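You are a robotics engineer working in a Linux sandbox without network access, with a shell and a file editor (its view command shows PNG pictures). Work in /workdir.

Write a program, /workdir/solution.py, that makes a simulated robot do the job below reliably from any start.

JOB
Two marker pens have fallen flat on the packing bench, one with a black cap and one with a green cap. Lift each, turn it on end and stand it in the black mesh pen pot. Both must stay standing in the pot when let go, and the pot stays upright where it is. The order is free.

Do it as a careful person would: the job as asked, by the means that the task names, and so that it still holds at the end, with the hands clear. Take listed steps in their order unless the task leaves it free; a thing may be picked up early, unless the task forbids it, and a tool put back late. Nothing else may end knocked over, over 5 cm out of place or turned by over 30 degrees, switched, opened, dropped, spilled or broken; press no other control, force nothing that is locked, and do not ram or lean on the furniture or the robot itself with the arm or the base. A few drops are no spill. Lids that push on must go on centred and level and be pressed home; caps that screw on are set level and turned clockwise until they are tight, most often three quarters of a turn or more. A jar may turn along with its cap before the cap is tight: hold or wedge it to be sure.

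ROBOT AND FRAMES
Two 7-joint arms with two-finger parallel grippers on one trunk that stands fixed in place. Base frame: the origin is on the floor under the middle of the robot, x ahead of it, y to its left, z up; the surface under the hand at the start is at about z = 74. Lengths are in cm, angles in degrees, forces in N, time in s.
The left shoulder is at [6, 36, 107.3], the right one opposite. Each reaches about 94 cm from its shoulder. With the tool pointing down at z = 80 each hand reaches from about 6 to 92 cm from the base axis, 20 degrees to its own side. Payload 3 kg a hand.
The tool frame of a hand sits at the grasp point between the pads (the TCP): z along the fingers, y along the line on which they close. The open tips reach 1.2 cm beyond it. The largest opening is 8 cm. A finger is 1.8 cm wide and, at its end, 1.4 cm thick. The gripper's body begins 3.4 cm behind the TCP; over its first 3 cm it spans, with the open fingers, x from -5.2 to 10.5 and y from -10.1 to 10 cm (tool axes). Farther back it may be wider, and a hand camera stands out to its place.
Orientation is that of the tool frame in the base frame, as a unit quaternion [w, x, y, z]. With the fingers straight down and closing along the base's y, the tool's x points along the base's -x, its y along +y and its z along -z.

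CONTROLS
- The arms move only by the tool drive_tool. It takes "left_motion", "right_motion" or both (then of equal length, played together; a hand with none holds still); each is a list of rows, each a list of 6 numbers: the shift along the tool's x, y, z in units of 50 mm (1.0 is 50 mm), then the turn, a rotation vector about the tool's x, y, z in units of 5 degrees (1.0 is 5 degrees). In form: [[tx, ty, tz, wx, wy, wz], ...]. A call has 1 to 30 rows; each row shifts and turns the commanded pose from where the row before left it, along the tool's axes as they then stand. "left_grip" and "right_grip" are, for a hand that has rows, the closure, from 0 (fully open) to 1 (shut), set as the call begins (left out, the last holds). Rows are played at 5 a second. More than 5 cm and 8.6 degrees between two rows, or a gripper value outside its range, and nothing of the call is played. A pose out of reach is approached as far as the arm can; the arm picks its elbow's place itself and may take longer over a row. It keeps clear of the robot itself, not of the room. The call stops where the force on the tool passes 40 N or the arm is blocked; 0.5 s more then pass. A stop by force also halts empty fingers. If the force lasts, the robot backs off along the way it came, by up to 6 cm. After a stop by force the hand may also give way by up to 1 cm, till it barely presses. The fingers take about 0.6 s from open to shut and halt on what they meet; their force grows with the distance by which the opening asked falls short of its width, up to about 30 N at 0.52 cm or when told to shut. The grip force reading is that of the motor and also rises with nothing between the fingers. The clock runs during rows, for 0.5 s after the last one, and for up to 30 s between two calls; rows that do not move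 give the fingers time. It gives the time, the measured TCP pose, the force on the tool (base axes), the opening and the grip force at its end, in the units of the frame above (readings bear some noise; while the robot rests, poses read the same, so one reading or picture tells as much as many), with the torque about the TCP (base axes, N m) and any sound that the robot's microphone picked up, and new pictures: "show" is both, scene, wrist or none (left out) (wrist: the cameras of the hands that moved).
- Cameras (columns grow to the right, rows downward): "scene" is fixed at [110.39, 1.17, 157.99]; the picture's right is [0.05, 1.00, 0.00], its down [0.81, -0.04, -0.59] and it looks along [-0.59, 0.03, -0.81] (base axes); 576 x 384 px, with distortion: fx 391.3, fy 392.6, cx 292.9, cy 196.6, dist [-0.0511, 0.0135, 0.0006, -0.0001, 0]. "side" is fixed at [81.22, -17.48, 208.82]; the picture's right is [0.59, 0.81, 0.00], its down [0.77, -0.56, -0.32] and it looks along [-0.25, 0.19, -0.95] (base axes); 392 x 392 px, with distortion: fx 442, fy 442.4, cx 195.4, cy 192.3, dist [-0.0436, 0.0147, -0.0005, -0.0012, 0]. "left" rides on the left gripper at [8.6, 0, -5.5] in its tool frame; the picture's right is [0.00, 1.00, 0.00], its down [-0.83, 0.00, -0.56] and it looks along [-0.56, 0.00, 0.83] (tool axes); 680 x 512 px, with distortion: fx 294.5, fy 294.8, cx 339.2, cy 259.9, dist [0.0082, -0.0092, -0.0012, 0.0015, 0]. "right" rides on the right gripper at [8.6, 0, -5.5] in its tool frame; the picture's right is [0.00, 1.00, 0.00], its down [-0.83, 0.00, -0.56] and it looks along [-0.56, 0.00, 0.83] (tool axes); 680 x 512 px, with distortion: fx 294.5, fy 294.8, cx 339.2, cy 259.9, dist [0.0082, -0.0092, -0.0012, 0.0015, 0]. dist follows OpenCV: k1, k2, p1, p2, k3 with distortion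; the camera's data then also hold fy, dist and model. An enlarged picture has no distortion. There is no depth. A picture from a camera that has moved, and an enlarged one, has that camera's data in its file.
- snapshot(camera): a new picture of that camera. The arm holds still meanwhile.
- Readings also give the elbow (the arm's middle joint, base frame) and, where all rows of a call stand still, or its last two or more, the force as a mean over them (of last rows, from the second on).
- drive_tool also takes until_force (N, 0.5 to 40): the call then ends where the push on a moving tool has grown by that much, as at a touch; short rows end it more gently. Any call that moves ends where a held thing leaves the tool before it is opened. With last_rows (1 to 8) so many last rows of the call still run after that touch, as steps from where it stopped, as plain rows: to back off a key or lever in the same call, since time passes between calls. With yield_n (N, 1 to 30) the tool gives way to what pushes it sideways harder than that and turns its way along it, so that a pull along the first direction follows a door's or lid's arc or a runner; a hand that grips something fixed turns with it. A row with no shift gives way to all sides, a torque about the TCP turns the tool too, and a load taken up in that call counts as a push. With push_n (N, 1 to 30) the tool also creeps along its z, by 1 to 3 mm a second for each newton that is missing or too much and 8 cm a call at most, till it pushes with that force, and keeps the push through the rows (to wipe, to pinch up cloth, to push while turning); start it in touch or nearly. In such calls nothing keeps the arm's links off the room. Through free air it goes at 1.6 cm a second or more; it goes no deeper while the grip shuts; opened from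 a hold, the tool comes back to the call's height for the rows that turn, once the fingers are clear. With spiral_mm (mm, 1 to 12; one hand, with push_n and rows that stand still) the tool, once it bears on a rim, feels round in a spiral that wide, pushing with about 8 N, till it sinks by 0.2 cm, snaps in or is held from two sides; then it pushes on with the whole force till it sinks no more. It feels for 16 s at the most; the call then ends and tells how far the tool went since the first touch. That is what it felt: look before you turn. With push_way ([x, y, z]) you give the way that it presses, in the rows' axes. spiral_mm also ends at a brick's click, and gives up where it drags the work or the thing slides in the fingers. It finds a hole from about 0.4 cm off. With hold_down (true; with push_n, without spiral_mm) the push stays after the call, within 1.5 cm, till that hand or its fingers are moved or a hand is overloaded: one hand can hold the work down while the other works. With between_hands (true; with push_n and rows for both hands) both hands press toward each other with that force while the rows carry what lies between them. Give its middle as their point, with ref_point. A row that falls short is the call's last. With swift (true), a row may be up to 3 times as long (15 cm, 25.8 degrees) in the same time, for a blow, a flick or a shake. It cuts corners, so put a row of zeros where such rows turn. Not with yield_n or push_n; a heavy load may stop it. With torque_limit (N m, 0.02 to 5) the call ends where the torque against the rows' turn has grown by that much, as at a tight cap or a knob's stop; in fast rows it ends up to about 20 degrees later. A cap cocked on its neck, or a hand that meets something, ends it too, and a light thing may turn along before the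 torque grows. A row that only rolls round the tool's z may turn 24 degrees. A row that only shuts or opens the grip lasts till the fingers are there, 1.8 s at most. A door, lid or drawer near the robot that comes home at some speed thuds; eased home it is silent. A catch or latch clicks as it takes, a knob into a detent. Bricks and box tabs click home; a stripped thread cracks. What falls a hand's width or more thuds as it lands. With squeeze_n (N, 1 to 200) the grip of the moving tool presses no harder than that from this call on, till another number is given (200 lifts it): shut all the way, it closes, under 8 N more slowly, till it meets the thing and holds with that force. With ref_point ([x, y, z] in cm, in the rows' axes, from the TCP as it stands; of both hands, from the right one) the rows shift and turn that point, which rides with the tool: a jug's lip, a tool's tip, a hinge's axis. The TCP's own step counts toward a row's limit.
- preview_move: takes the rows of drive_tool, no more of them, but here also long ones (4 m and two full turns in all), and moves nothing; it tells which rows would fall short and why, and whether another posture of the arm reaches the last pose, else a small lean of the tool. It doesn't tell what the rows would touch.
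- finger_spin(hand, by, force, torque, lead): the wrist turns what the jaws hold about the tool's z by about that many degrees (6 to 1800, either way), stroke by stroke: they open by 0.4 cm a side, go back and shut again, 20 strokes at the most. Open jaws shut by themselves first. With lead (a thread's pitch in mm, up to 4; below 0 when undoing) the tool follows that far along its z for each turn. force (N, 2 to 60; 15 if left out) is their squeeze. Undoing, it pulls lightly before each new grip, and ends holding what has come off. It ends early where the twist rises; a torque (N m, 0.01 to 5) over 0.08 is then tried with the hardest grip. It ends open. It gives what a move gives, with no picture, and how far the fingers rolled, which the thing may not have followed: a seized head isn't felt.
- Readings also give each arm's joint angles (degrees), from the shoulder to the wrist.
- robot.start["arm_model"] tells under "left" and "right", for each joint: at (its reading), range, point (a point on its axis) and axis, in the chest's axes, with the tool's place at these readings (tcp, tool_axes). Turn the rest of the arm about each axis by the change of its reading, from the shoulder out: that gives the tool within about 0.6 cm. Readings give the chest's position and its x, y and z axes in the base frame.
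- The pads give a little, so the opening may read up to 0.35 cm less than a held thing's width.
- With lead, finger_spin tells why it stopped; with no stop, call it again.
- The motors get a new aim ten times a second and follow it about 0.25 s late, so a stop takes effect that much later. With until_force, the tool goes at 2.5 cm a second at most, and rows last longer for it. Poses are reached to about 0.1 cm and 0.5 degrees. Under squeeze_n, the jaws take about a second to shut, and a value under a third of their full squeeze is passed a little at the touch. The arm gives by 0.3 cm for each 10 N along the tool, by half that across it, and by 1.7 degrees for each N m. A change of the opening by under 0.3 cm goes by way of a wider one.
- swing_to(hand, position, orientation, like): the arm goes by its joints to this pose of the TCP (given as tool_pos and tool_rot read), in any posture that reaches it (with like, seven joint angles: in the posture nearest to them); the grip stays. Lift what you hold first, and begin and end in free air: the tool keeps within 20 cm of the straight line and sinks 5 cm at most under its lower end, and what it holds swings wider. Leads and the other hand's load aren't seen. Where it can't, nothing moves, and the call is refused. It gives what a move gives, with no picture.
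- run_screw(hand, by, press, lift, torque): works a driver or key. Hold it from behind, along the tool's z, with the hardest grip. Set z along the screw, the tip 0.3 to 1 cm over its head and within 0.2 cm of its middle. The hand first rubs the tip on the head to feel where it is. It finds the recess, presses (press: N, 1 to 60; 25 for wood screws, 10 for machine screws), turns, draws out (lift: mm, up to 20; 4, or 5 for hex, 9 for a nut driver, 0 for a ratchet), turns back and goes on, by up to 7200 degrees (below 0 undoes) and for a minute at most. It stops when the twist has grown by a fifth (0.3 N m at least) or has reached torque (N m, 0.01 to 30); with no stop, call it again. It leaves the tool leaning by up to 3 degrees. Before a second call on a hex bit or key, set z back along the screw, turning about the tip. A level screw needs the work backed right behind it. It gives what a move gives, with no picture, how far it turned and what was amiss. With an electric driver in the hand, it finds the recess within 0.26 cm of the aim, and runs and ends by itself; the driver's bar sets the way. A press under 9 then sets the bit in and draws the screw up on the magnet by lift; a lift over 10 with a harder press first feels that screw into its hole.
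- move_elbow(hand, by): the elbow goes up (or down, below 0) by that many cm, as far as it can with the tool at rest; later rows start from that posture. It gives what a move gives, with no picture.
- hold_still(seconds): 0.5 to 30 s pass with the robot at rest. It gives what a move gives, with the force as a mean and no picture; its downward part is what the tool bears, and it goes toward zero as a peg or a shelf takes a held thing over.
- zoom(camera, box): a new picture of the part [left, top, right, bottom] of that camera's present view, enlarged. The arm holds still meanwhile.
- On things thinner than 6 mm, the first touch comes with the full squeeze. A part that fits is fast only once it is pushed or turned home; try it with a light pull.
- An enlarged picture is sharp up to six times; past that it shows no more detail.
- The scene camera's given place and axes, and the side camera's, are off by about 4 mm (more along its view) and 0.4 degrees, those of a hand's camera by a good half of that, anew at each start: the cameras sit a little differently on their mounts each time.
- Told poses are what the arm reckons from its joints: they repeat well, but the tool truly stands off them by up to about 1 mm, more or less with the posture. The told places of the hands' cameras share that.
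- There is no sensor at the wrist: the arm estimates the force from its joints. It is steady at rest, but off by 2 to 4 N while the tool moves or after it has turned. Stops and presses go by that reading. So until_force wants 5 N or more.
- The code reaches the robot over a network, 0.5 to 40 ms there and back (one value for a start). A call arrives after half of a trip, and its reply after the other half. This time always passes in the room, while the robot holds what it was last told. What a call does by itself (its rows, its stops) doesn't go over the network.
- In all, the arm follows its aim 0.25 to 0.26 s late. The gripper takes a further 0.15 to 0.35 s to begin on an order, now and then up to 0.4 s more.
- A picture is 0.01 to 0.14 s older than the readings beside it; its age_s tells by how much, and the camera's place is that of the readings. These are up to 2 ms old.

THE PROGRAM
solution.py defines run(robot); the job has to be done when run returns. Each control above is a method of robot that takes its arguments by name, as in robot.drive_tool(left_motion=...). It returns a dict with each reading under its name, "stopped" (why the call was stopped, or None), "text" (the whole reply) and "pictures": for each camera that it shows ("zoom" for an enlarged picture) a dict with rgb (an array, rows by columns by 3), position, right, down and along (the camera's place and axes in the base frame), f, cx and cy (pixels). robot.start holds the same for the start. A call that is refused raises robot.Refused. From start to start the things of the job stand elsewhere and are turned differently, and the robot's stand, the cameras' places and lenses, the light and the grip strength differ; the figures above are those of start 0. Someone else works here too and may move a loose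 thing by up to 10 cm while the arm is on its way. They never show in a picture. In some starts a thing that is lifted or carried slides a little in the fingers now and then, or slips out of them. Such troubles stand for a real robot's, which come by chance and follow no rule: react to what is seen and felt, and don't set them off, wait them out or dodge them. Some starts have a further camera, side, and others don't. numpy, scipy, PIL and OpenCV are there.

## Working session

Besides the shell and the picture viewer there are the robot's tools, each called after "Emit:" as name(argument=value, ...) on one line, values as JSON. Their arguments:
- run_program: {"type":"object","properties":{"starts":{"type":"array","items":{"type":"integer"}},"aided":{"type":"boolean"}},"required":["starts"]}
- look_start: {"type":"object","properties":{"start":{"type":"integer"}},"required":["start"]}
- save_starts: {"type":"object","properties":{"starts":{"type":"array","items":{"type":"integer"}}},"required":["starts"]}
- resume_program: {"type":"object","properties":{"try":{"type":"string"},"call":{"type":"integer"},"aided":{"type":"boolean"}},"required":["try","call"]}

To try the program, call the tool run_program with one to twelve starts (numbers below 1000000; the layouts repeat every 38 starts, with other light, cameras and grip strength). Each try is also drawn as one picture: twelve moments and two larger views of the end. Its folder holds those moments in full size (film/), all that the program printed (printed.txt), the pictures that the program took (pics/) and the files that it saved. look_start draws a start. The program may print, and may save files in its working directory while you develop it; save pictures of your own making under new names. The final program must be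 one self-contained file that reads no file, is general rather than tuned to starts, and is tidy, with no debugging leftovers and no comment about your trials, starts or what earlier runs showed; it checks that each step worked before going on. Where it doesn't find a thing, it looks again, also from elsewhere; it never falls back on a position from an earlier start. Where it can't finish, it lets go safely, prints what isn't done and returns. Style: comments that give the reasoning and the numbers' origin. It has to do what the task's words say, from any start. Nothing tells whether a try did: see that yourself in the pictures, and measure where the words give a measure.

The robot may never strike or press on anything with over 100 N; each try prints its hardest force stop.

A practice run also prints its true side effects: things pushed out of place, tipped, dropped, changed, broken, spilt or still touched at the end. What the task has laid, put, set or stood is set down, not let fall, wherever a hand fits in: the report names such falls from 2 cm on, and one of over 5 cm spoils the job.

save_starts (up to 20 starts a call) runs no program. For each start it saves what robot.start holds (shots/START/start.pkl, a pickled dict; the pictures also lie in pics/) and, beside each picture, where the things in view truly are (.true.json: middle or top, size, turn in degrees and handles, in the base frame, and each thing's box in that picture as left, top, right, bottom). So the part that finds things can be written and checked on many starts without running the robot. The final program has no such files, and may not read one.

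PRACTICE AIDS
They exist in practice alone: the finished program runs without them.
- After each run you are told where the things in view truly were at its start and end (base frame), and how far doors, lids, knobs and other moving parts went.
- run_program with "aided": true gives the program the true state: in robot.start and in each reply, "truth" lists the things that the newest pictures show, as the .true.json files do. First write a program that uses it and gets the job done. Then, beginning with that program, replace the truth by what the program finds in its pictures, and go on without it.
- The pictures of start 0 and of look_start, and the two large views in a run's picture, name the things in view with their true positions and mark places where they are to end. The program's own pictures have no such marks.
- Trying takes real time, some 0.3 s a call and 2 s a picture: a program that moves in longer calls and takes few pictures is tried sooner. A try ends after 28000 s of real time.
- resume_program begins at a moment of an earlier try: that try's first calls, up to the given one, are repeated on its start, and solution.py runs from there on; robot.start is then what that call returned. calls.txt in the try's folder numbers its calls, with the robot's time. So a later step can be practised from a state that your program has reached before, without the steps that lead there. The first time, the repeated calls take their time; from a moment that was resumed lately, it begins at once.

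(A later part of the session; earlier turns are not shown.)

Emit:
run_program(starts=[68], aided=true)

```text
start 68: the program ran to its end; ended at 82 s after 49 calls; force stops 0; side effects: none; picture: runs/029_start68/film.png
truly, at the start (base frame, cm): marker pen middle [85.0, 23.1, 74.9], turned 38.0 degrees; pot of pens top [75.7, -2.1, 74.4], turned 83.0 degrees; marker pen middle [88.4, -3.6, 74.9], turned -12.0 degrees; pen pot middle [75.7, -2.1, 78.9], turned 83.0 degrees; tare button middle [75.5, -57.0, 77.7], slid to -0.0 (shut 0.0, open 0.3); small box lid middle [80.9, 57.6, 79.5], turned to -0.0 degrees (shut 0.0, open 125.0); parcel scale middle [91.7, -49.5, 77.0], turned -90.0 degrees; small box middle [83.1, 57.5, 77.5], turned -92.0 degrees
truly, at the end (base frame, cm): marker pen middle [85.0, 23.1, 74.9], turned 38.0 degrees; pot of pens top [75.7, -2.1, 74.4], turned 83.0 degrees; marker pen middle [83.7, -21.1, 74.8], turned -22.0 degrees; pen pot middle [75.7, -2.1, 78.9], turned 83.0 degrees; parcel scale middle [91.9, -51.2, 77.0], turned -86.0 degrees
truly, parts that move: tare button slides from 0 (shut) to 3 (open) mm: -0 at the start, -0 to -0 on the way, -0 at the end; small box lid turns from 0 (shut) to 125 (open) degrees: -0 at the start, -0 to -0 on the way, -0 at the end
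over [87.71 -7.43 80.2 ] [-2.1  3.9 -0.4] [([88.4, -3.6, 74.9], -12.0, 0)]
stroked [87.58 -8.72 77.19] [-1.1 -1.6  3.8] [([88.3, -4.3, 74.8], -12.0, 48)]
over [87.79 -7.28 80.35] [-0.4 -1.9 -0.5] [([88.2, -4.3, 74.8], -12.0, 54)]
stroked [87.34 -9.38 77.27] [-0.5  1.5  7.1] [([88.1, -4.9, 74.9], -13.0, 96)]
over [87.67 -8.06 80.28] [ 1.2  0.6 -2. ] [([86.7, -9.9, 74.8], -16.0, 54)]
stroked [ 85.82 -15.22  77.29] [-1.3  0.5  8.4] [([86.6, -10.7, 74.9], -17.0, 109)]
over [ 86.2  -13.6   80.42] [-0.2 -1.4  2.3] [([85.1, -15.3, 74.8], -19.0, 54)]
stroked [ 84.11 -20.75  77.22] [-4.   0.8  7.4] [([84.9, -16.2, 74.9], -20.0, 108)]
over [ 84.5  -19.05  80.29] [ 1.  -1.3  1.1] [([84.3, -18.0, 75.0], -21.0, 126)]
stroked [ 83.22 -23.35  77.17] [-3.5  1.8  6.5] [([84.1, -19.0, 75.0], -21.0, 71)]
over [ 83.75 -21.69  80.36] [-1.3  0.3  0.9] [([84.1, -19.0, 75.0], -21.0, 72)]
stroked [ 83.07 -24.12  77.25] [-2.   8.   4.8] [([83.9, -19.7, 75.0], -22.0, 28)]
over [ 83.55 -22.7   80.38] [ 0.2  1.2 -1. ] [([83.8, -19.9, 74.9], -22.0, 18)]
stroked [ 82.72 -25.09  77.34] [ 1.4 -2.2 -0.8] [([83.6, -20.8, 74.8], -22.0, 37)]
over [ 83.2  -23.51  80.3 ] [ 0.5 -1.2 -0.4] [([83.6, -20.7, 74.8], -22.0, 36)]
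stroked [ 82.74 -25.36  77.28] [-0.4  0.7  0.8] [([83.7, -20.8, 74.8], -22.0, 35)]
over [ 83.06 -24.43  80.26] [ 1.7  1.9 -0.5] [([83.7, -20.8, 74.8], -22.0, 36)]
stroked [ 82.66 -26.19  77.27] [-3.3  7.2  5.1] [([83.7, -21.1, 74.8], -22.0, 54)]
```

```bash
cd /workdir; ls; ls dev; wc -l dev/src/*; cat dev/src/a_head.py dev/src/d_hand.py dev/src/e_arm.py
```

```text
dev
pics
runs
shots
solution.py
start0
aided1.py
all.py
brief.py
brute.pkl
crop.py
debug.py
drops.py
ed.py
f_plan_push.bak
final_v1.py
hand.py
hard.pkl
hard2.pkl
held.pkl
held.txt
held_data.py
layouts.pkl
lib.py
lst.py
m1.png
m2.png
mk.sh
mkres.sh
mont.py
mounts.py
plan.pkl
pm.py
show.py
slip.py
src
src_v1
stand_data.py
stroke.pkl
t_appr.py
t_blank.py
t_brute.py
t_brute2.py
t_fit.py
t_hard.py
t_hard2.py
t_held.py
t_held2.py
t_held3.py
t_lay.py
t_lay2.py
t_moves.py
t_none.py
t_pad.py
t_plan.py
t_plot.py
t_push.py
t_real.py
t_search.py
t_stand.py
t_stereo.py
t_stereo2.py
t_stroke.py
t_top.py
t_wrist.py
x_force_slide.py
x_once.py
x_resume.py
x_roll.py
x_sab.py
x_slide.py
x_start.py
  140 dev/src/a_head.py
  147 dev/src/b_view.py
  305 dev/src/c_find.py
   63 dev/src/d_hand.py
  195 dev/src/e_arm.py
  264 dev/src/f_plan.py
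  334 dev/src/g_job.py
 1448 total
"""Stand two fallen marker pens in the mesh pen pot.

A pen is gripped near one end with the hand leaning back from it. Tipping the
hand through a right angle then turns the pen on end, with the fingers high
enough on it to set it on the pot's floor, and with both pen and pot in view of
the hand's camera. A pen that no arm can take straight to the pot in that way
is first laid down in a better place, and one that no grip reaches is first
slid or rolled into the open. Every step is checked by sight; after a miss or a drop the
pen is looked for afresh.

Things are found by projecting their known shapes into the pictures and scoring
the match. Moves are chosen by cost: about 1 for each thing that makes a move
awkward, and infinite for one that rules it out.

Lengths are in cm and angles in degrees, in the base frame unless said otherwise.
"""
from collections import namedtuple
from contextlib import suppress
from copy import copy
from functools import cache, partial
from itertools import chain, pairwise, product

import cv2
import numpy as np
from scipy.spatial import cKDTree
from scipy.spatial.transform import Rotation

# ---------------------------------------------------------------- the things

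BENCH = 74.0                    # height of the bench top, as given

# The markers' and the pot's sizes, measured in enlarged pictures. Places on a
# pen count from its middle towards the cap.
PEN_HALF = 6.75
PLUG_END = -5.95                # a short coloured plug, then the white barrel
CAP_START = 1.9
BARREL_R, CAP_R, CAP_TIP_R = 0.84, 0.9, 0.67
POT_R, POT_INNER_R = 4.0, 3.7
POT_FLOOR, POT_RIM = BENCH + 0.4, BENCH + 9.8
RIM_BAND = 0.6                  # height of the solid band round the mouth

COLOURS = ("green", "black")
UP = np.array([0.0, 0.0, 1.0])


# ------------------------------------------------------------------ geometry

def norm(v):
    return np.sqrt(np.einsum("...i,...i", v, v))


def unit(v):
    return v / np.maximum(norm(v), 1e-9)[..., None]


def wrap(angle):
    return (angle + 180.0) % 360.0 - 180.0


def heading(yaw, rise=0.0):
    """Unit vector(s) at a compass angle, raised by an angle from the level."""
    yaw, rise = np.broadcast_arrays(np.radians(yaw), np.radians(rise))
    return np.stack([np.cos(yaw) * np.cos(rise), np.sin(yaw) * np.cos(rise), np.sin(rise)], -1)


def bearing(v):
    return np.degrees(np.arctan2(v[..., 1], v[..., 0]))


def grid(*axes):
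    """Every combination of the given values, one to a row."""
    return np.stack(np.meshgrid(*axes, indexing="ij"), -1).reshape(-1, len(axes)).astype(float)


def at_height(v, z):
    """Points or poses with another z."""
    return np.concatenate([v[..., :2], z + 0 * v[..., :1], v[..., 3:]], -1)


def shifted(pose, by):
    """Pose(s) moved without turning."""
    return pose + np.concatenate([by, 0 * by], -1)


# A pose is [x, y, z, yaw, pitch, roll]. With all angles zero the fingers point
# down and the camera looks ahead; pitch swings the fingers towards the yaw's
# heading. The yaw is not wrapped, so it also tells how the wrist is wound.
FINGERS_DOWN = np.diag([-1.0, 1.0, -1.0])


def axes_of(pose):
    angles = np.asarray(pose)[..., 3:] * [1, -1, 1]
    return Rotation.from_euler("ZYX", angles, degrees=True).as_matrix() @ FINGERS_DOWN


def pose_of(position, axes, near_yaw):
    yaw, pitch, roll = Rotation.from_matrix(axes @ FINGERS_DOWN).as_euler("ZYX", degrees=True)
    return np.r_[position, near_yaw + wrap(yaw - near_yaw), -pitch, roll]


def placed(points, poses):
    """Points in tool axes, put into the base frame at one pose or at each of many."""
    return points @ axes_of(poses).mT + poses[..., None, :3]


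class Pen(namedtuple("Pen", "middle axis")):
    """Where a pen is; the axis points to the cap."""

    def at(self, along):
        return self.middle + np.multiply.outer(along, self.axis)

    def shaft(self):
        """Points half a centimetre apart down the pen's middle line."""
        return self.at(np.linspace(-PEN_HALF, PEN_HALF, 28))

    def ends(self):
        """The lower end and the upper end."""
        return sorted(self.at([-PEN_HALF, PEN_HALF]), key=lambda end: end[2])

    def skin(self, margin=0.0):
        """Points over the pen's surface, or over a sleeve round it."""
        across = np.linalg.svd(self.axis[None])[2][1:]
        ring = (CAP_R + margin) * heading(np.arange(0, 360, 30))[:, :2] @ across
        return (self.at(np.linspace(-1, 1, 28) * (PEN_HALF + margin))[:, None] + ring).reshape(-1, 3)

    def in_tool(self, pose):
        axes = axes_of(pose)
        return Pen((self.middle - pose[:3]) @ axes, self.axis @ axes)

    def in_base(self, pose):
        axes = axes_of(pose)
        return Pen(pose[:3] + axes @ self.middle, axes @ self.axis)


def pot_skin(centre, margin=0.0):
    """Points round the pot's rim and foot, or round a sleeve over it."""
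    ring = np.r_[centre, 0] + (POT_INNER_R + margin) * heading(np.arange(0, 360, 5))
    return np.r_[ring + (POT_RIM + margin / 2) * UP, ring + BENCH * UP]


# ------------------------------------------------------------ the hand's bulk

def box(low, high):
    """Points at most 1 cm apart over the faces of a box."""
    points = grid(*(np.linspace(a, b, int(np.ceil(b - a)) + 1) for a, b in zip(low, high)))
    return points[(np.isclose(points, low) | np.isclose(points, high)).any(1)]


# In tool axes, from the robot's description and from pictures of the hand.
PALM = box([-2.0, -10.2, -12.4], [2.0, 10.2, -3.4])
PALM[:, 0] *= np.interp(PALM[:, 2], [-10.4, -3.4], [1.35, 1])               # it thickens towards the wrist
HAND = np.concatenate([
    PALM,
    box([-5.3, -1.6, -8.3], [-3.0, 1.6, -4.5]),                             # block on the palm's back
    *(4.5 * heading(np.arange(0, 360, 12)) - z * UP for z in range(11, 18)),    # wrist
    box([-1.3] * 3, [1.3] * 3) @ Rotation.from_euler("y", 34, degrees=True).as_matrix() + [9.3, 0, -6.6],   # camera
    np.linspace([2.5, 0, -9.0], [8.0, 0, -6.7], 7),                         # its stalk
])
TIP_Z, TIP_HALF_WIDTH, TIP_THICKNESS = 1.2, 0.9, 1.4


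def fingers(gap):
    """The two fingers: each a tip on a shank that bows outwards."""
    one = np.r_[box([-TIP_HALF_WIDTH, 0, -0.7], [TIP_HALF_WIDTH, TIP_THICKNESS, TIP_Z]),
                box([-1.0, 1.4, -3.4], [1.0, 2.7, -2.0])]
    one[:, 1] += gap / 2
    return one, one * [1, -1, 1]


OPEN_HAND = np.concatenate([HAND, *fingers(8.0)])


def hand_view(picture, pose, gap, offset=np.zeros(3)):
    """A hand camera's picture, with its place corrected and the hand's own parts left out."""
    view = View(picture)
    view.position += axes_of(pose) @ offset
    palm_face = grid([-1.3, 1.3], [-10, 10], [-3.4, -5.0])      # its rounded edge hides less than PALM would
    return view.without(*(placed(part, pose) for part in (*fingers(gap), palm_face)))


# Edges of one dark finger pad that the hand's camera sees, with y from the pad's face.
PAD_EDGES = np.array([[[0.88, 0.1, 0.85], [0.88, 0.9, 0.85]], [[0.88, 0.97, 0.8], [0.88, 0.97, -0.63]],
                      [[0.88, 0.96, -0.63], [0.88, 0.2, -0.63]], [[0.88, 0.9, -0.63], [-0.88, 0.9, -0.63]],
                      [[-0.88, 0.9, -0.63], [-0.88, 0, -0.63]], [[-0.88, 0, -0.63], [-0.88, 0, 0]]])


def camera_offset(picture, pose, gap):
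    """How far the hand's camera sits off its told place (tool axes), from where it sees the open pads."""
    view = View(picture)
    edges = PAD_EDGES + [0, gap / 2, 0]
    first, last = placed(np.r_[edges, edges * [1, -1, 1]], pose).swapaxes(0, 1)
    points = np.concatenate(np.linspace(first, last, 7)[1:-1])
    tangents = np.tile(unit(last - first), (5, 1))

    def score(offsets, blur):
        rise = view.edges(points - offsets[:, None], tangents, np.cross(tangents, view.axes[2]), blur)
        return np.sqrt(np.abs(rise)).mean(1)

    ticks = np.linspace(-0.6, 0.6, 19)      # three times the mounting error that is given
    offsets = grid(ticks, ticks, 1.5 * ticks[::2]) @ view.axes
    return climb(lambda x: score(x, 1.0), offsets[score(offsets, 1.5).argmax()], [0.08] * 3) @ axes_of(pose)


# ------------------------------------------------------------------ the arms

SWING_Z = BENCH + 24        # a swing may sink by 5 cm and must still clear the pens in the pot
TOUCH_N = 8.0               # twice the error of the force reading
LET_GO_GAP = 3.0            # frees a pen with its clip, yet keeps the fingers narrower than the pot


class Setback(Exception):
    """A step did not work; the job goes on from a fresh look."""


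class Impasse(Exception):
    """There is no step to take for now."""


class Arm:
    """One arm: what it can reach, and moves that tell whether they arrived."""

    ROW_CM, ROW_DEG = 4.8, 8.4      # just inside a row's limits of 5 cm and 8.6 degrees
    MAX_GAP = 8.0
    WRIST_JOINT_R = 5.3             # measured in the fixed cameras' pictures
    STILL = [[0.0] * 6]

    def __init__(self, robot, name):
        self.robot, self.name = robot, name
        self.side = 1 if name == "left" else -1
        self.readings = robot.start
        model = robot.start["arm_model"][name]
        chest, chest_axes = np.array(robot.start["chest position"]), np.array(robot.start["chest axes"])
        self.rest, self.limits = np.array(model["at"]), np.array(model["range"])
        self.joint_points = chest + np.array(model["point"]) @ chest_axes
        self.joint_axes = unit(np.array(model["axis"]) @ chest_axes)
        self.shoulder = self.joint_points[0]
        self.rest_tcp, self.rest_axes = self.pose[:3], axes_of(self.pose)
        self.camera_offset = camera_offset(robot.start["pictures"][name], self.pose, self.gap)

    def reading(self, what):
        return np.array(self.readings[f"{self.name}_{what}"], float)

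    @property
    def gap(self):
        return float(self.reading("finger_gap"))

    @property
    def holds(self):
        """Whether the fingers press on something over half as thick as a pen."""
        return self.gap > 1.0 and self.reading("gripper_force") > 5

    @property
    def pose(self):
        q = self.reading("joint angles")
        wound = self.side * (q[6] + q[4] - q[2] - q[0])     # the four rolling joints add up to about the yaw
        axes = Rotation.from_quat(np.roll(self.reading("tool_rot"), -1)).as_matrix()
        return pose_of(self.reading("tool_pos"), axes, wound)

    def outward(self, point):
        """The compass angle of a point from the shoulder."""
        return bearing(point[..., :2] - self.shoulder[:2])

    def span(self, point):
        """The level distance of a point from the shoulder."""
        return norm(point[..., :2] - self.shoulder[:2])

    def wound(self, poses):
        """The poses with the yaws that keep the last joint nearest to the middle of its range."""
        middle = self.outward(poses) + self.side * self.limits[6].mean()
        return np.c_[poses[:, :3], middle + wrap(poses[:, 3] - middle), poses[:, 4:]]

    def view(self, reply):
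        return hand_view(reply["pictures"][self.name], self.pose, self.gap, self.camera_offset)

    def look(self):
        return self.view(self.robot.snapshot(camera=self.name))

    def forward(self, q):
        """TCP, tool axes, and each joint's point and axis, for rows of joint angles."""
        turn, shift = np.tile(np.eye(3), (len(q), 1, 1)), np.zeros((len(q), 3))
        points, axes = [], []
        for point, axis, angle in zip(self.joint_points, self.joint_axes, np.radians(q - self.rest).T):
            points.append(turn @ point + shift)
            axes.append(turn @ axis)
            turn = turn @ Rotation.from_rotvec(angle[:, None] * axis).as_matrix()
            shift = points[-1] - turn @ point
        return turn @ self.rest_tcp + shift, turn @ self.rest_axes, np.stack(points, 1), np.stack(axes, 1)

    def solve(self, poses):
        """Elbow-up joint angles for each pose, and the degrees to spare at the
        tightest joint (below 0: out of reach). Damped least squares."""
        poses = np.atleast_2d(poses)
        goal = axes_of(poses)
        low, high = self.limits.T.copy()
        low[3] = 30.0                       # the elbow is stretched straight at 27
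        low[2], high[2] = -75.0, 75.0       # rolled farther, the elbow sinks towards the bench
        outward = self.outward(poses)
        q = np.tile([0.0, 25.0, 0.0, 105.0, 0.0, 50.0, 0.0], (len(poses), 1))
        q[:, 0], q[:, 6] = -self.side * outward, self.side * (poses[:, 3] - outward)
        lever = 30.0                        # cm that weigh as much as a radian
        for step in range(30):
            q = np.clip(q, low, high)
            tcp, axes, points, joint_axes = self.forward(q)
            error = np.c_[(poses[:, :3] - tcp) / lever, Rotation.from_matrix(goal @ axes.mT).as_rotvec()]
            jacobian = np.concatenate([np.cross(joint_axes, tcp[:, None] - points) / lever, joint_axes], 2).mT
            # The spare freedom eases joints away from their stops; the last steps only converge.
            ease = np.maximum(low + 25 - q, 0) - np.maximum(q - high + 25, 0)
            ease = np.radians(ease)[..., None] * (0.3 if step < 22 else 0.0)
            gram = jacobian @ jacobian.mT + 0.003 * np.eye(6)
            change = np.degrees(ease + jacobian.mT @ np.linalg.solve(gram, error[..., None] - jacobian @ ease))[..., 0]
            q += change / np.maximum(np.abs(change).max(1, keepdims=True) / 20, 1)
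        spare = np.minimum(q - low, high - q).min(1)
        return q, np.where(norm(error) < 0.004, spare, -1.0)

    def wrist_joint(self, q):
        """Points down the middle of the wrist joint's drum, which juts out towards the other arm."""
        _, _, points, axes = self.forward(q)
        return points[:, [5]] - self.side * np.linspace(-1.5, 8.5, 5)[:, None] * axes[:, [5]]

    @staticmethod
    def between(start, goal, cm=ROW_CM, degrees=ROW_DEG):
        """Even steps from one pose (left out) to another."""
        fine = Rotation.from_matrix(axes_of(np.linspace(start, goal, 21)))
        turn = 20 * np.degrees((fine[1:] * fine[:-1].inv()).magnitude().max())
        steps = int(max(norm(goal[:3] - start[:3]) / cm, turn / degrees)) + 1
        return list(np.linspace(start, goal, steps + 1)[1:])

    def rows(self, waypoints, cm=ROW_CM, degrees=ROW_DEG):
        """drive_tool's rows (units of 5 cm and 5 degrees, in the tool's axes) through the waypoints."""
        path = [self.pose]
        for waypoint in waypoints:
            path += self.between(path[-1], waypoint, cm, degrees)
        path = np.array(path)
        axes = axes_of(path)
        shifts = np.einsum("nij,ni->nj", axes[:-1], np.diff(path[:, :3], axis=0))
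        turns = Rotation.from_matrix(axes[:-1].mT @ axes[1:]).as_rotvec(degrees=True)
        return (np.c_[shifts, turns] / 5).tolist()

    def can_follow(self, waypoints):
        """The robot's own word on reach and on meeting itself, from the present posture."""
        try:
            reply = self.robot.preview_move(**{f"{self.name}_motion": self.rows(waypoints, 40.0, 50.0)})
        except self.robot.Refused:
            return False
        return "fall short" not in reply["text"]

    def drive(self, rows, gap=None, **options):
        """Play rows; returns why they were stopped, or None."""
        if gap is not None:
            options[f"{self.name}_grip"] = float(np.clip(1 - gap / self.MAX_GAP, 0, 1))
        for first in range(0, len(rows), 30):
            try:
                self.readings = self.robot.drive_tool(**{f"{self.name}_motion": rows[first:first + 30]}, **options)
            except self.robot.Refused as refusal:
                return str(refusal)
            if self.readings["stopped"]:
                break
        return self.readings["stopped"]

    def is_at(self, pose, within):
        return norm(self.pose[:3] - pose[:3]) < within and norm(self.pose[3:] - pose[3:]) < 5 * within

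    def move(self, *waypoints, cm=ROW_CM, within=0.6, **options):
        """Go through the waypoints; a last still row lets the arm settle for a picture."""
        stopped = self.drive(self.rows(waypoints, cm) + self.STILL, **options)
        if not self.is_at(waypoints[-1], within):
            raise Setback(stopped.split(";")[0] if stopped else f"the {self.name} hand fell short")

    def set_gap(self, gap):
        self.drive(self.STILL, gap)

    def set_down(self, pose):
        """Lower what is held to a pose, or till it touches, and let go."""
        self.drive(self.rows([pose], cm=1.0), until_force=TOUCH_N)
        self.set_gap(LET_GO_GAP)

    def rise(self, z):
        """Straight up, as far as the arm goes."""
        if self.pose[2] < z - 1:
            self.drive(self.rows([at_height(self.pose, z)]))

    def swing(self, pose):
        """Take the empty hand to a high pose, in a fresh elbow-up posture."""
        self.rise(SWING_Z)
        orientation = np.roll(Rotation.from_matrix(axes_of(pose)).as_quat(), 1)
        try:
            self.readings = self.robot.swing_to(hand=self.name, position=pose[:3].tolist(),
                                                orientation=orientation.tolist(), like=self.solve(pose)[0][0].tolist())
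        except self.robot.Refused:
            self.drive(self.rows([pose]))

    def park(self):
        """Up and back beside the shoulder, out of the other arm's way."""
        pose = np.r_[self.shoulder[:2] + [34, 12 * self.side], BENCH + 30, 0, 0, 0]
        if not self.is_at(pose, 2.0):
            self.swing(pose)
```

```bash
cd /workdir; cat dev/src/f_plan.py
```

```text
# ------------------------------------------------------------------ planning

RELAY = np.array([59.0, 0.0])   # some 65 cm from either shoulder: both hands reach it at any tilt
AMPLE_ROOM = 1.5                # several times the error of what the hand's camera measures


class Site:
    """The obstacles round a free place on the bench. The hand comes from above,
    so all that is under a point of one counts as solid."""

    def __init__(self, place, edges, surfaces):
        edges = edges[norm(edges[:, :2] - place) < 30]
        # Stereo sees nothing of a plain top, so each edge is taken to have one behind it.
        behind = at_height(unit(edges[:, :2] - place), 0.0)
        tops = np.concatenate([*surfaces, *(edges + depth * behind for depth in (0, 1.5, 3, 4.5, 6))])
        columns = (tops[:, None] - np.arange(0, 16, 0.4)[:, None] * UP).reshape(-1, 3)
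        self.tree = cKDTree(columns[columns[:, 2] > BENCH])

    def room(self, points, radius=0.0):
        """The least room round each set of points, or of balls about them."""
        nearest = self.tree.query(points, distance_upper_bound=AMPLE_ROOM + radius)[0]
        return np.minimum(nearest.min(-1) - radius, AMPLE_ROOM)

    def hides(self, pen, eye):
        """Whether obstacles hide a good part of a pen from a camera."""
        return np.mean(self.tree.query(np.linspace(eye, pen.shaft(), 40))[0].min(0) < 0.5) > 0.15

    def peril(self, places):
        """A cost for a loose pen at each place: it may topple or roll by nearly its
        length, and end against an obstacle, off the bench's near edge or beyond reach."""
        nearest = self.tree.query(at_height(places, BENCH + 2.5))[0]
        return (np.maximum(12 - nearest, 0) + np.abs(places[:, 0] - RELAY[0])) / 8


def crowding(room):
    """A cost that grows as the room shrinks; infinite where things would touch."""
    return np.where(room < 0.25, np.inf, 3 * np.maximum(AMPLE_ROOM - room, 0) ** 2)


def effort(arm, poses, site=None, bulk=HAND):
    """A cost for each pose that grows as a joint nears its stop, infinite out of reach; at
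    a site, plus the crowding of the wrist joint and of a bulk given in tool axes."""
    q, spare = arm.solve(poses)
    reached = spare >= 2
    cost = np.where(reached, np.maximum(15 - spare, 0) / 10, np.inf)
    if site and reached.any():
        cost[reached] += crowding(np.minimum(site.room(placed(bulk, poses[reached])),
                                             site.room(arm.wrist_joint(q[reached]), Arm.WRIST_JOINT_R)))
    return cost


def grip_poses(middle, way, along, tilt):
    """Poses for gripping pens some way along from their middles, the hand
    tilted on in that same direction. The fingertips stop 0.2 cm short of the
    pen's underside."""
    yaw, rise = bearing(way), np.degrees(np.arcsin(way[:, 2]))
    tips = TIP_Z * np.cos(np.radians(tilt)) + TIP_HALF_WIDTH * np.abs(np.sin(np.radians(tilt)))
    position = middle + (along * way.T + (tips + 0.2 - CAP_R) * heading(yaw, rise + 90).T).T
    return np.c_[position, yaw, rise - tilt, 0 * yaw]


# Gripped this far from its middle, a pen reaches the pot's floor with the
# fingertips just over the rim. More tilt would bring the block on the palm's
# back down to the bench; less would hang the camera lower beside the pot.
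END_GRIP, END_TILT = 4.3, 42.0


def pose_in_pot(arm, held, pot, site, pot_is_empty):
    """The best pose for setting the held pen on the pot's floor, or None."""
    foot = max(held.ends(), key=norm)
    down = foot - held.middle
    upright = np.degrees(np.arctan2(down[0], down[2]))      # the pitch that stands the pen on end
    spots = grid(np.linspace(-2.4, 2.4, 13), np.linspace(-2.4, 2.4, 13), [0.3, 1.2])      # ahead, aside, over the floor
    spots = spots[norm(spots[:, :2]) < 2.5]
    # A pen tips when it leans by over atan(CAP_R / PEN_HALF), 7.6 degrees. The
    # first is to rest against the far rim, which leaves the near half to the second.
    best_ahead, best_lean = (0.5, 10) if pot_is_empty else (-2, 4)
    tips = np.concatenate([finger[finger[:, 2] > 0] for finger in fingers(LET_GO_GAP)])
    poses, costs = [], []
    for turn, lean in product((0, 25, -25, 50, -50), (-2, 4, 10)):
        yaw = arm.outward(pot) + turn
        angles = np.array([0, 0, 0, yaw, upright - lean, 0])
        feet = np.r_[pot, POT_FLOOR] + spots @ [heading(yaw), heading(yaw + 90), UP]
        guesses = angles + np.c_[feet - axes_of(angles) @ foot, 0 * feet]
        # The fingers come down on the rim from above, where heights are known far better than places.
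        room = np.minimum(site.room(placed(held.shaft(), guesses), CAP_R), 3 * site.room(placed(tips, guesses)) - 0.3)
        cost = crowding(np.minimum(room, 0.7)) + 0.2 * norm(spots - [best_ahead, 0, 0]) + spots[:, 2]
        poses.append(guesses[cost.argmin()])
        costs.append(cost.min() + abs(turn) / 100 + abs(lean - best_lean) / 30)
    poses = np.array(poses)
    costs += effort(arm, poses, site) + effort(arm, at_height(poses, SWING_Z + 2))
    return poses[costs.argmin()] if np.isfinite(costs.min()) else None


def pose_in_mouth(goal, held, site):
    """The pose on the way down to a goal in the pot at which the pen's foot passes the rim with the most room."""
    shifts = grid(np.linspace(-1.2, 1.2, 7), np.linspace(-1.2, 1.2, 7), [0], [0], [0], [0])
    poses = shifted(goal, (POT_RIM - POT_FLOOR - 1.5) * UP) + shifts
    return poses[np.argmax(site.room(placed(held.shaft(), poses), CAP_R) - 0.2 * norm(shifts))]


def resting_places(arms, pot, site):
    """Ways to lay a pen in front of the robot, where both arms reach, each with
    the cost of taking it on to the pot with one of the given arms."""
    x, y, yaw = grid(RELAY[0] + np.arange(-4, 5, 4), RELAY[1] + np.arange(-12, 13, 6), np.arange(0, 360, 30)).T
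    middle, way = np.c_[x, y, 0 * x + BENCH + CAP_R], heading(yaw)
    cost = np.full(len(x), np.inf)
    for end in (1, -1):
        poses = grip_poses(middle, end * way, END_GRIP, END_TILT)
        # A pen may roll as it is let go, so it wants a wide berth.
        berth = Pen(middle[0], way[0]).in_tool(poses[0]).skin(2.5)[::5]
        crowd = crowding(site.room(placed(berth, poses)))
        for arm in arms:
            wound = arm.wound(poses)
            cost = np.minimum(cost, crowd + 2 * effort(arm, wound, site) + np.abs(wound[:, 3] - arm.outward(pot)) / 200)
    return middle, way, cost


def pose_in_open(arm, grip, held, site, goal):
    """Where to take a pen before it is lifted high: just off the bench, and a
    little away from its edges and from obstacles, in case the pen drops."""
    lifted = shifted(grip, 3 * UP)
    ways = heading(np.arange(0, 360, 30))
    poses = shifted(lifted, np.r_[[np.zeros(3)], 4 * ways, 8 * ways])
    bulk = np.concatenate([HAND, *fingers(2 * CAP_R), held.skin()])
    cost = np.max([effort(arm, lifted + share * (poses - lifted), site, bulk) for share in (0.25, 0.5, 0.75, 1)], 0)
    cost += site.peril(placed(held.middle[None], poses)[:, 0]) + norm(poses[:, :2] - goal[:2]) / 50
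    return poses[cost.argmin()]


# How to move a pen: with which arm, the pose and opening for the grip, the pen in tool axes
# once gripped, the pose from which to rise, and the pose in which to let go, in the pot or not.
Plan = namedtuple("Plan", "arm grip gap held lifted goal into_pot")


def grip_options():
    """Ways to grip a pen: towards which end, how far along, with what tilt and skew,
    how far aside, and the least opening for that. Jaws that come down askew or aside
    turn or shift the pen as they shut: a way to one that lies by something or far off."""
    options = grid([1, -1], [5.8, 5.2, END_GRIP, 2.8, 1.4, 0, -2.4, -4.3, -5.8], [END_TILT, 33, 25, 16, 0, -16],
                   [0, 10, -10, 22, -22, 42, -42, 58, -58], [0, 1, -1])
    end, along, tilt, skew, side = options.T
    width = 2 * (CAP_R + TIP_HALF_WIDTH * np.abs(np.sin(np.radians(skew)))) / np.cos(np.radians(skew))
    aside = side * ((Arm.MAX_GAP - width) / 2 - 0.7)        # the nearer jaw still clears the pen by 0.7 cm
    # Both jaws must meet the pen short of its end, and the palm's block must keep off it.
    sound = (np.abs(along) + width / 2 < PEN_HALF) & ((along > 2) | (tilt < END_TILT))
    return np.array([end, along, tilt, skew, aside, width + 2 * np.abs(aside) + 1.0])[:, sound]


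def plan_move(arms, pen, pot, sites, pot_is_empty, failed_grips):
    """The best way to take a pen to the pot, or else to a better place; None if there is none."""
    site, pot_site, relay_site = sites
    end, along, tilt, skew, aside, gap = grip_options()
    square = grip_poses(pen.middle, end[:, None] * pen.axis, along, tilt)
    across = heading(square[:, 3] + skew + 90)
    poses = shifted(square, aside[:, None] * across) + skew[:, None] * [0, 0, 0, 1, 0, 0]
    finger_room = np.minimum(*(site.room(placed(finger, shifted(poses, side * gap[:, None] / 2 * across)))
                               for side, finger in zip((1, -1), fingers(0.0))))
    pen_room = site.room(placed((pen.shaft() - square[:, None, :3]) @ axes_of(square), poses), CAP_R)
    awkward = np.abs(skew) / 12 + (aside != 0)
    awkward += crowding(np.where(awkward > 0, np.minimum(finger_room, pen_room), finger_room))
    awkward[placed(HAND, poses)[..., 2].min(1) < pen.ends()[0][2] - 0.3] = np.inf   # it would meet what the pen lies on

    @cache
    def pot_goal(arm, along, tilt):
        sample = Pen(np.zeros(3), heading(0.0))
        held = sample.in_tool(grip_poses(sample.middle, sample.axis[None], along, tilt)[0])
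        return pose_in_pot(arm, held, pot, pot_site, pot_is_empty)

    @cache
    def rests():
        return resting_places([arm for arm in arms if pot_goal(arm, END_GRIP, END_TILT) is not None], pot, relay_site)

    def rest_goal(arm, along, tilt, grip):
        middle, way, cost = rests()
        goals = arm.wound(grip_poses(middle, way, along, tilt))
        cost = cost + effort(arm, goals, relay_site)
        cost += np.abs(goals[:, 3] - grip[3]) / 200 + norm(goals[:, :3] - grip[:3]) / 120
        return goals[cost.argmin()] if np.isfinite(cost.min()) else None

    choices = []
    for arm in arms:
        wound = arm.wound(poses)
        cost = awkward + np.maximum(effort(arm, wound, site), effort(arm, at_height(wound, SWING_Z)))
        for failed_arm, failed in failed_grips:
            cost += 2.5 * (failed_arm is arm) * (norm((wound - failed) / [3, 3, 3, 30, 30, 30]) < 1)
        # Only a tilted grip near an end can go straight to the pot; a detour costs a second pick.
        direct = np.abs(wound[:, 3] - arm.outward(pot)) / 200 + (along - END_GRIP) / 2 + (END_TILT - tilt) / 20
        direct[(along < END_GRIP) | (tilt < 30)] = np.inf
        relay = 3 + np.abs(along) / 10 + np.abs(tilt) / 100
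        for into_pot, total in ((True, cost + direct), (False, cost + relay)):
            choices += [(total[i], i, arm, wound[i], into_pot) for i in np.argsort(total)[:20] if np.isfinite(total[i])]

    for _, i, arm, grip, into_pot in sorted(choices, key=lambda choice: choice[0]):
        goal = pot_goal(arm, along[i], tilt[i]) if into_pot else rest_goal(arm, along[i], tilt[i], grip)
        if goal is None:
            continue
        held = pen.in_tool(square[i])
        lifted = pose_in_open(arm, grip, held, site, goal)
        if np.isfinite(effort(arm, np.array(carry_path(lifted, goal, held, pot)))).all():
            # The jaws take half of the room that is left beside them.
            return Plan(arm, grip, min(gap[i] + finger_room[i], Arm.MAX_GAP), held, lifted, goal, into_pot)
    return None


def carry_path(start, goal, held, pot):
    """Poses that carry a pen from one pose to above another: low, so that a
    dropped pen stays near, but over the bench's things, and by the pot high
    enough for the pen to hang clear of one that stands there."""
    steps = np.array([start, *Arm.between(start, goal, cm=4.0)])
    bulk = np.concatenate([HAND, *fingers(2 * CAP_R), held.skin()])
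    hang = steps[:, 2] - placed(bulk, steps)[..., 2].min(1)
    length = max(norm(end) for end in held.ends())
    outside = np.maximum(norm(steps[:, :2] - pot) - POT_R - length, 0)
    over_pot = POT_FLOOR + 2 * PEN_HALF + 1.5 + length - 0.8 * outside
    steps[:, 2] = np.max([steps[:, 2], BENCH + 10 + hang, over_pot], 0)
    return list(steps)


def pressing_poses(pen):
    """Poses of the open hand, turned and leaning all ways, with one fingertip on top of a flat pen."""
    angles = grid([0], [0], [0], bearing(pen.axis) + np.arange(0, 360, 15), [-END_TILT, -30, -20, -10, 0, 25],
                  [-35, -18, 0, 18, 35])
    poses = []
    for pose, bulk in zip(angles, placed(OPEN_HAND, angles)):
        for finger in fingers(Arm.MAX_GAP):
            tip = placed(finger, pose)
            sole = tip[tip[:, 2] < tip[:, 2].min() + 0.1]
            # A corner soon slips off the round pen, an edge across it does not; and the rest must clear the bench.
            if np.ptp(sole @ np.cross(UP, pen.axis)) > 0.9 and bulk[:, 2].min() > sole[0, 2] - 1:
                poses.append(shifted(pose, CAP_R * UP - sole.mean(0)))
    return np.concatenate([shifted(np.array(poses), place) for place in pen.at(np.linspace(-6, 6, 11))])


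def plan_stroke(arms, pen, site):
    """The best way to slide or roll a flat pen towards the open under one fingertip:
    the arm, its first pose, its last, and the pen's shift; None if there is none.
    Unlike a grip, this leaves the hand free to turn and lean away from obstacles."""
    def plight(shaft):
        return site.peril(shaft).mean() + min(arm.span(shaft).mean() for arm in arms) / 8

    across, shaft = np.cross(UP, pen.axis), pen.shaft()
    # Each stroke as (direction, the fingertip's places on the way, the share of its travel that
    # the pen makes). A pen rolls half as fast as the fingertip, from one edge of it to the other.
    strokes = [(side * pen.axis, np.linspace(0, 12, 9), 1.0) for side in (1, -1)]
    strokes += [(side * across, np.array([-0.5, 1.5]) * TIP_THICKNESS, 0.5) for side in (1, -1)]
    least_room = min(site.room(shaft, CAP_R) - 0.15, 0.25)       # it may glide along what it already touches
    choices = []
    for arm in arms:
        poses = arm.wound(pressing_poses(pen))
        poses = poses[np.isfinite(effort(arm, poses, site, OPEN_HAND))]
        for way, places, share in strokes if len(poses) else []:
            first, cost = shifted(poses, places[0] * way), 0
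            for place in places:
                last, shift = shifted(poses, place * way), share * (place - places[0]) * way
                cost = np.maximum(cost, effort(arm, last, site, OPEN_HAND))
                if np.isinf(cost.min()) or site.room(shaft + shift, CAP_R) < least_room:
                    break
                gain = plight(shaft) - plight(shaft + shift)
                if gain > 0.04:
                    choices.append((cost.min() - 6 * gain, arm, first[cost.argmin()], last[cost.argmin()], shift))
    return min(choices, key=lambda choice: choice[0])[1:] if choices else None
```

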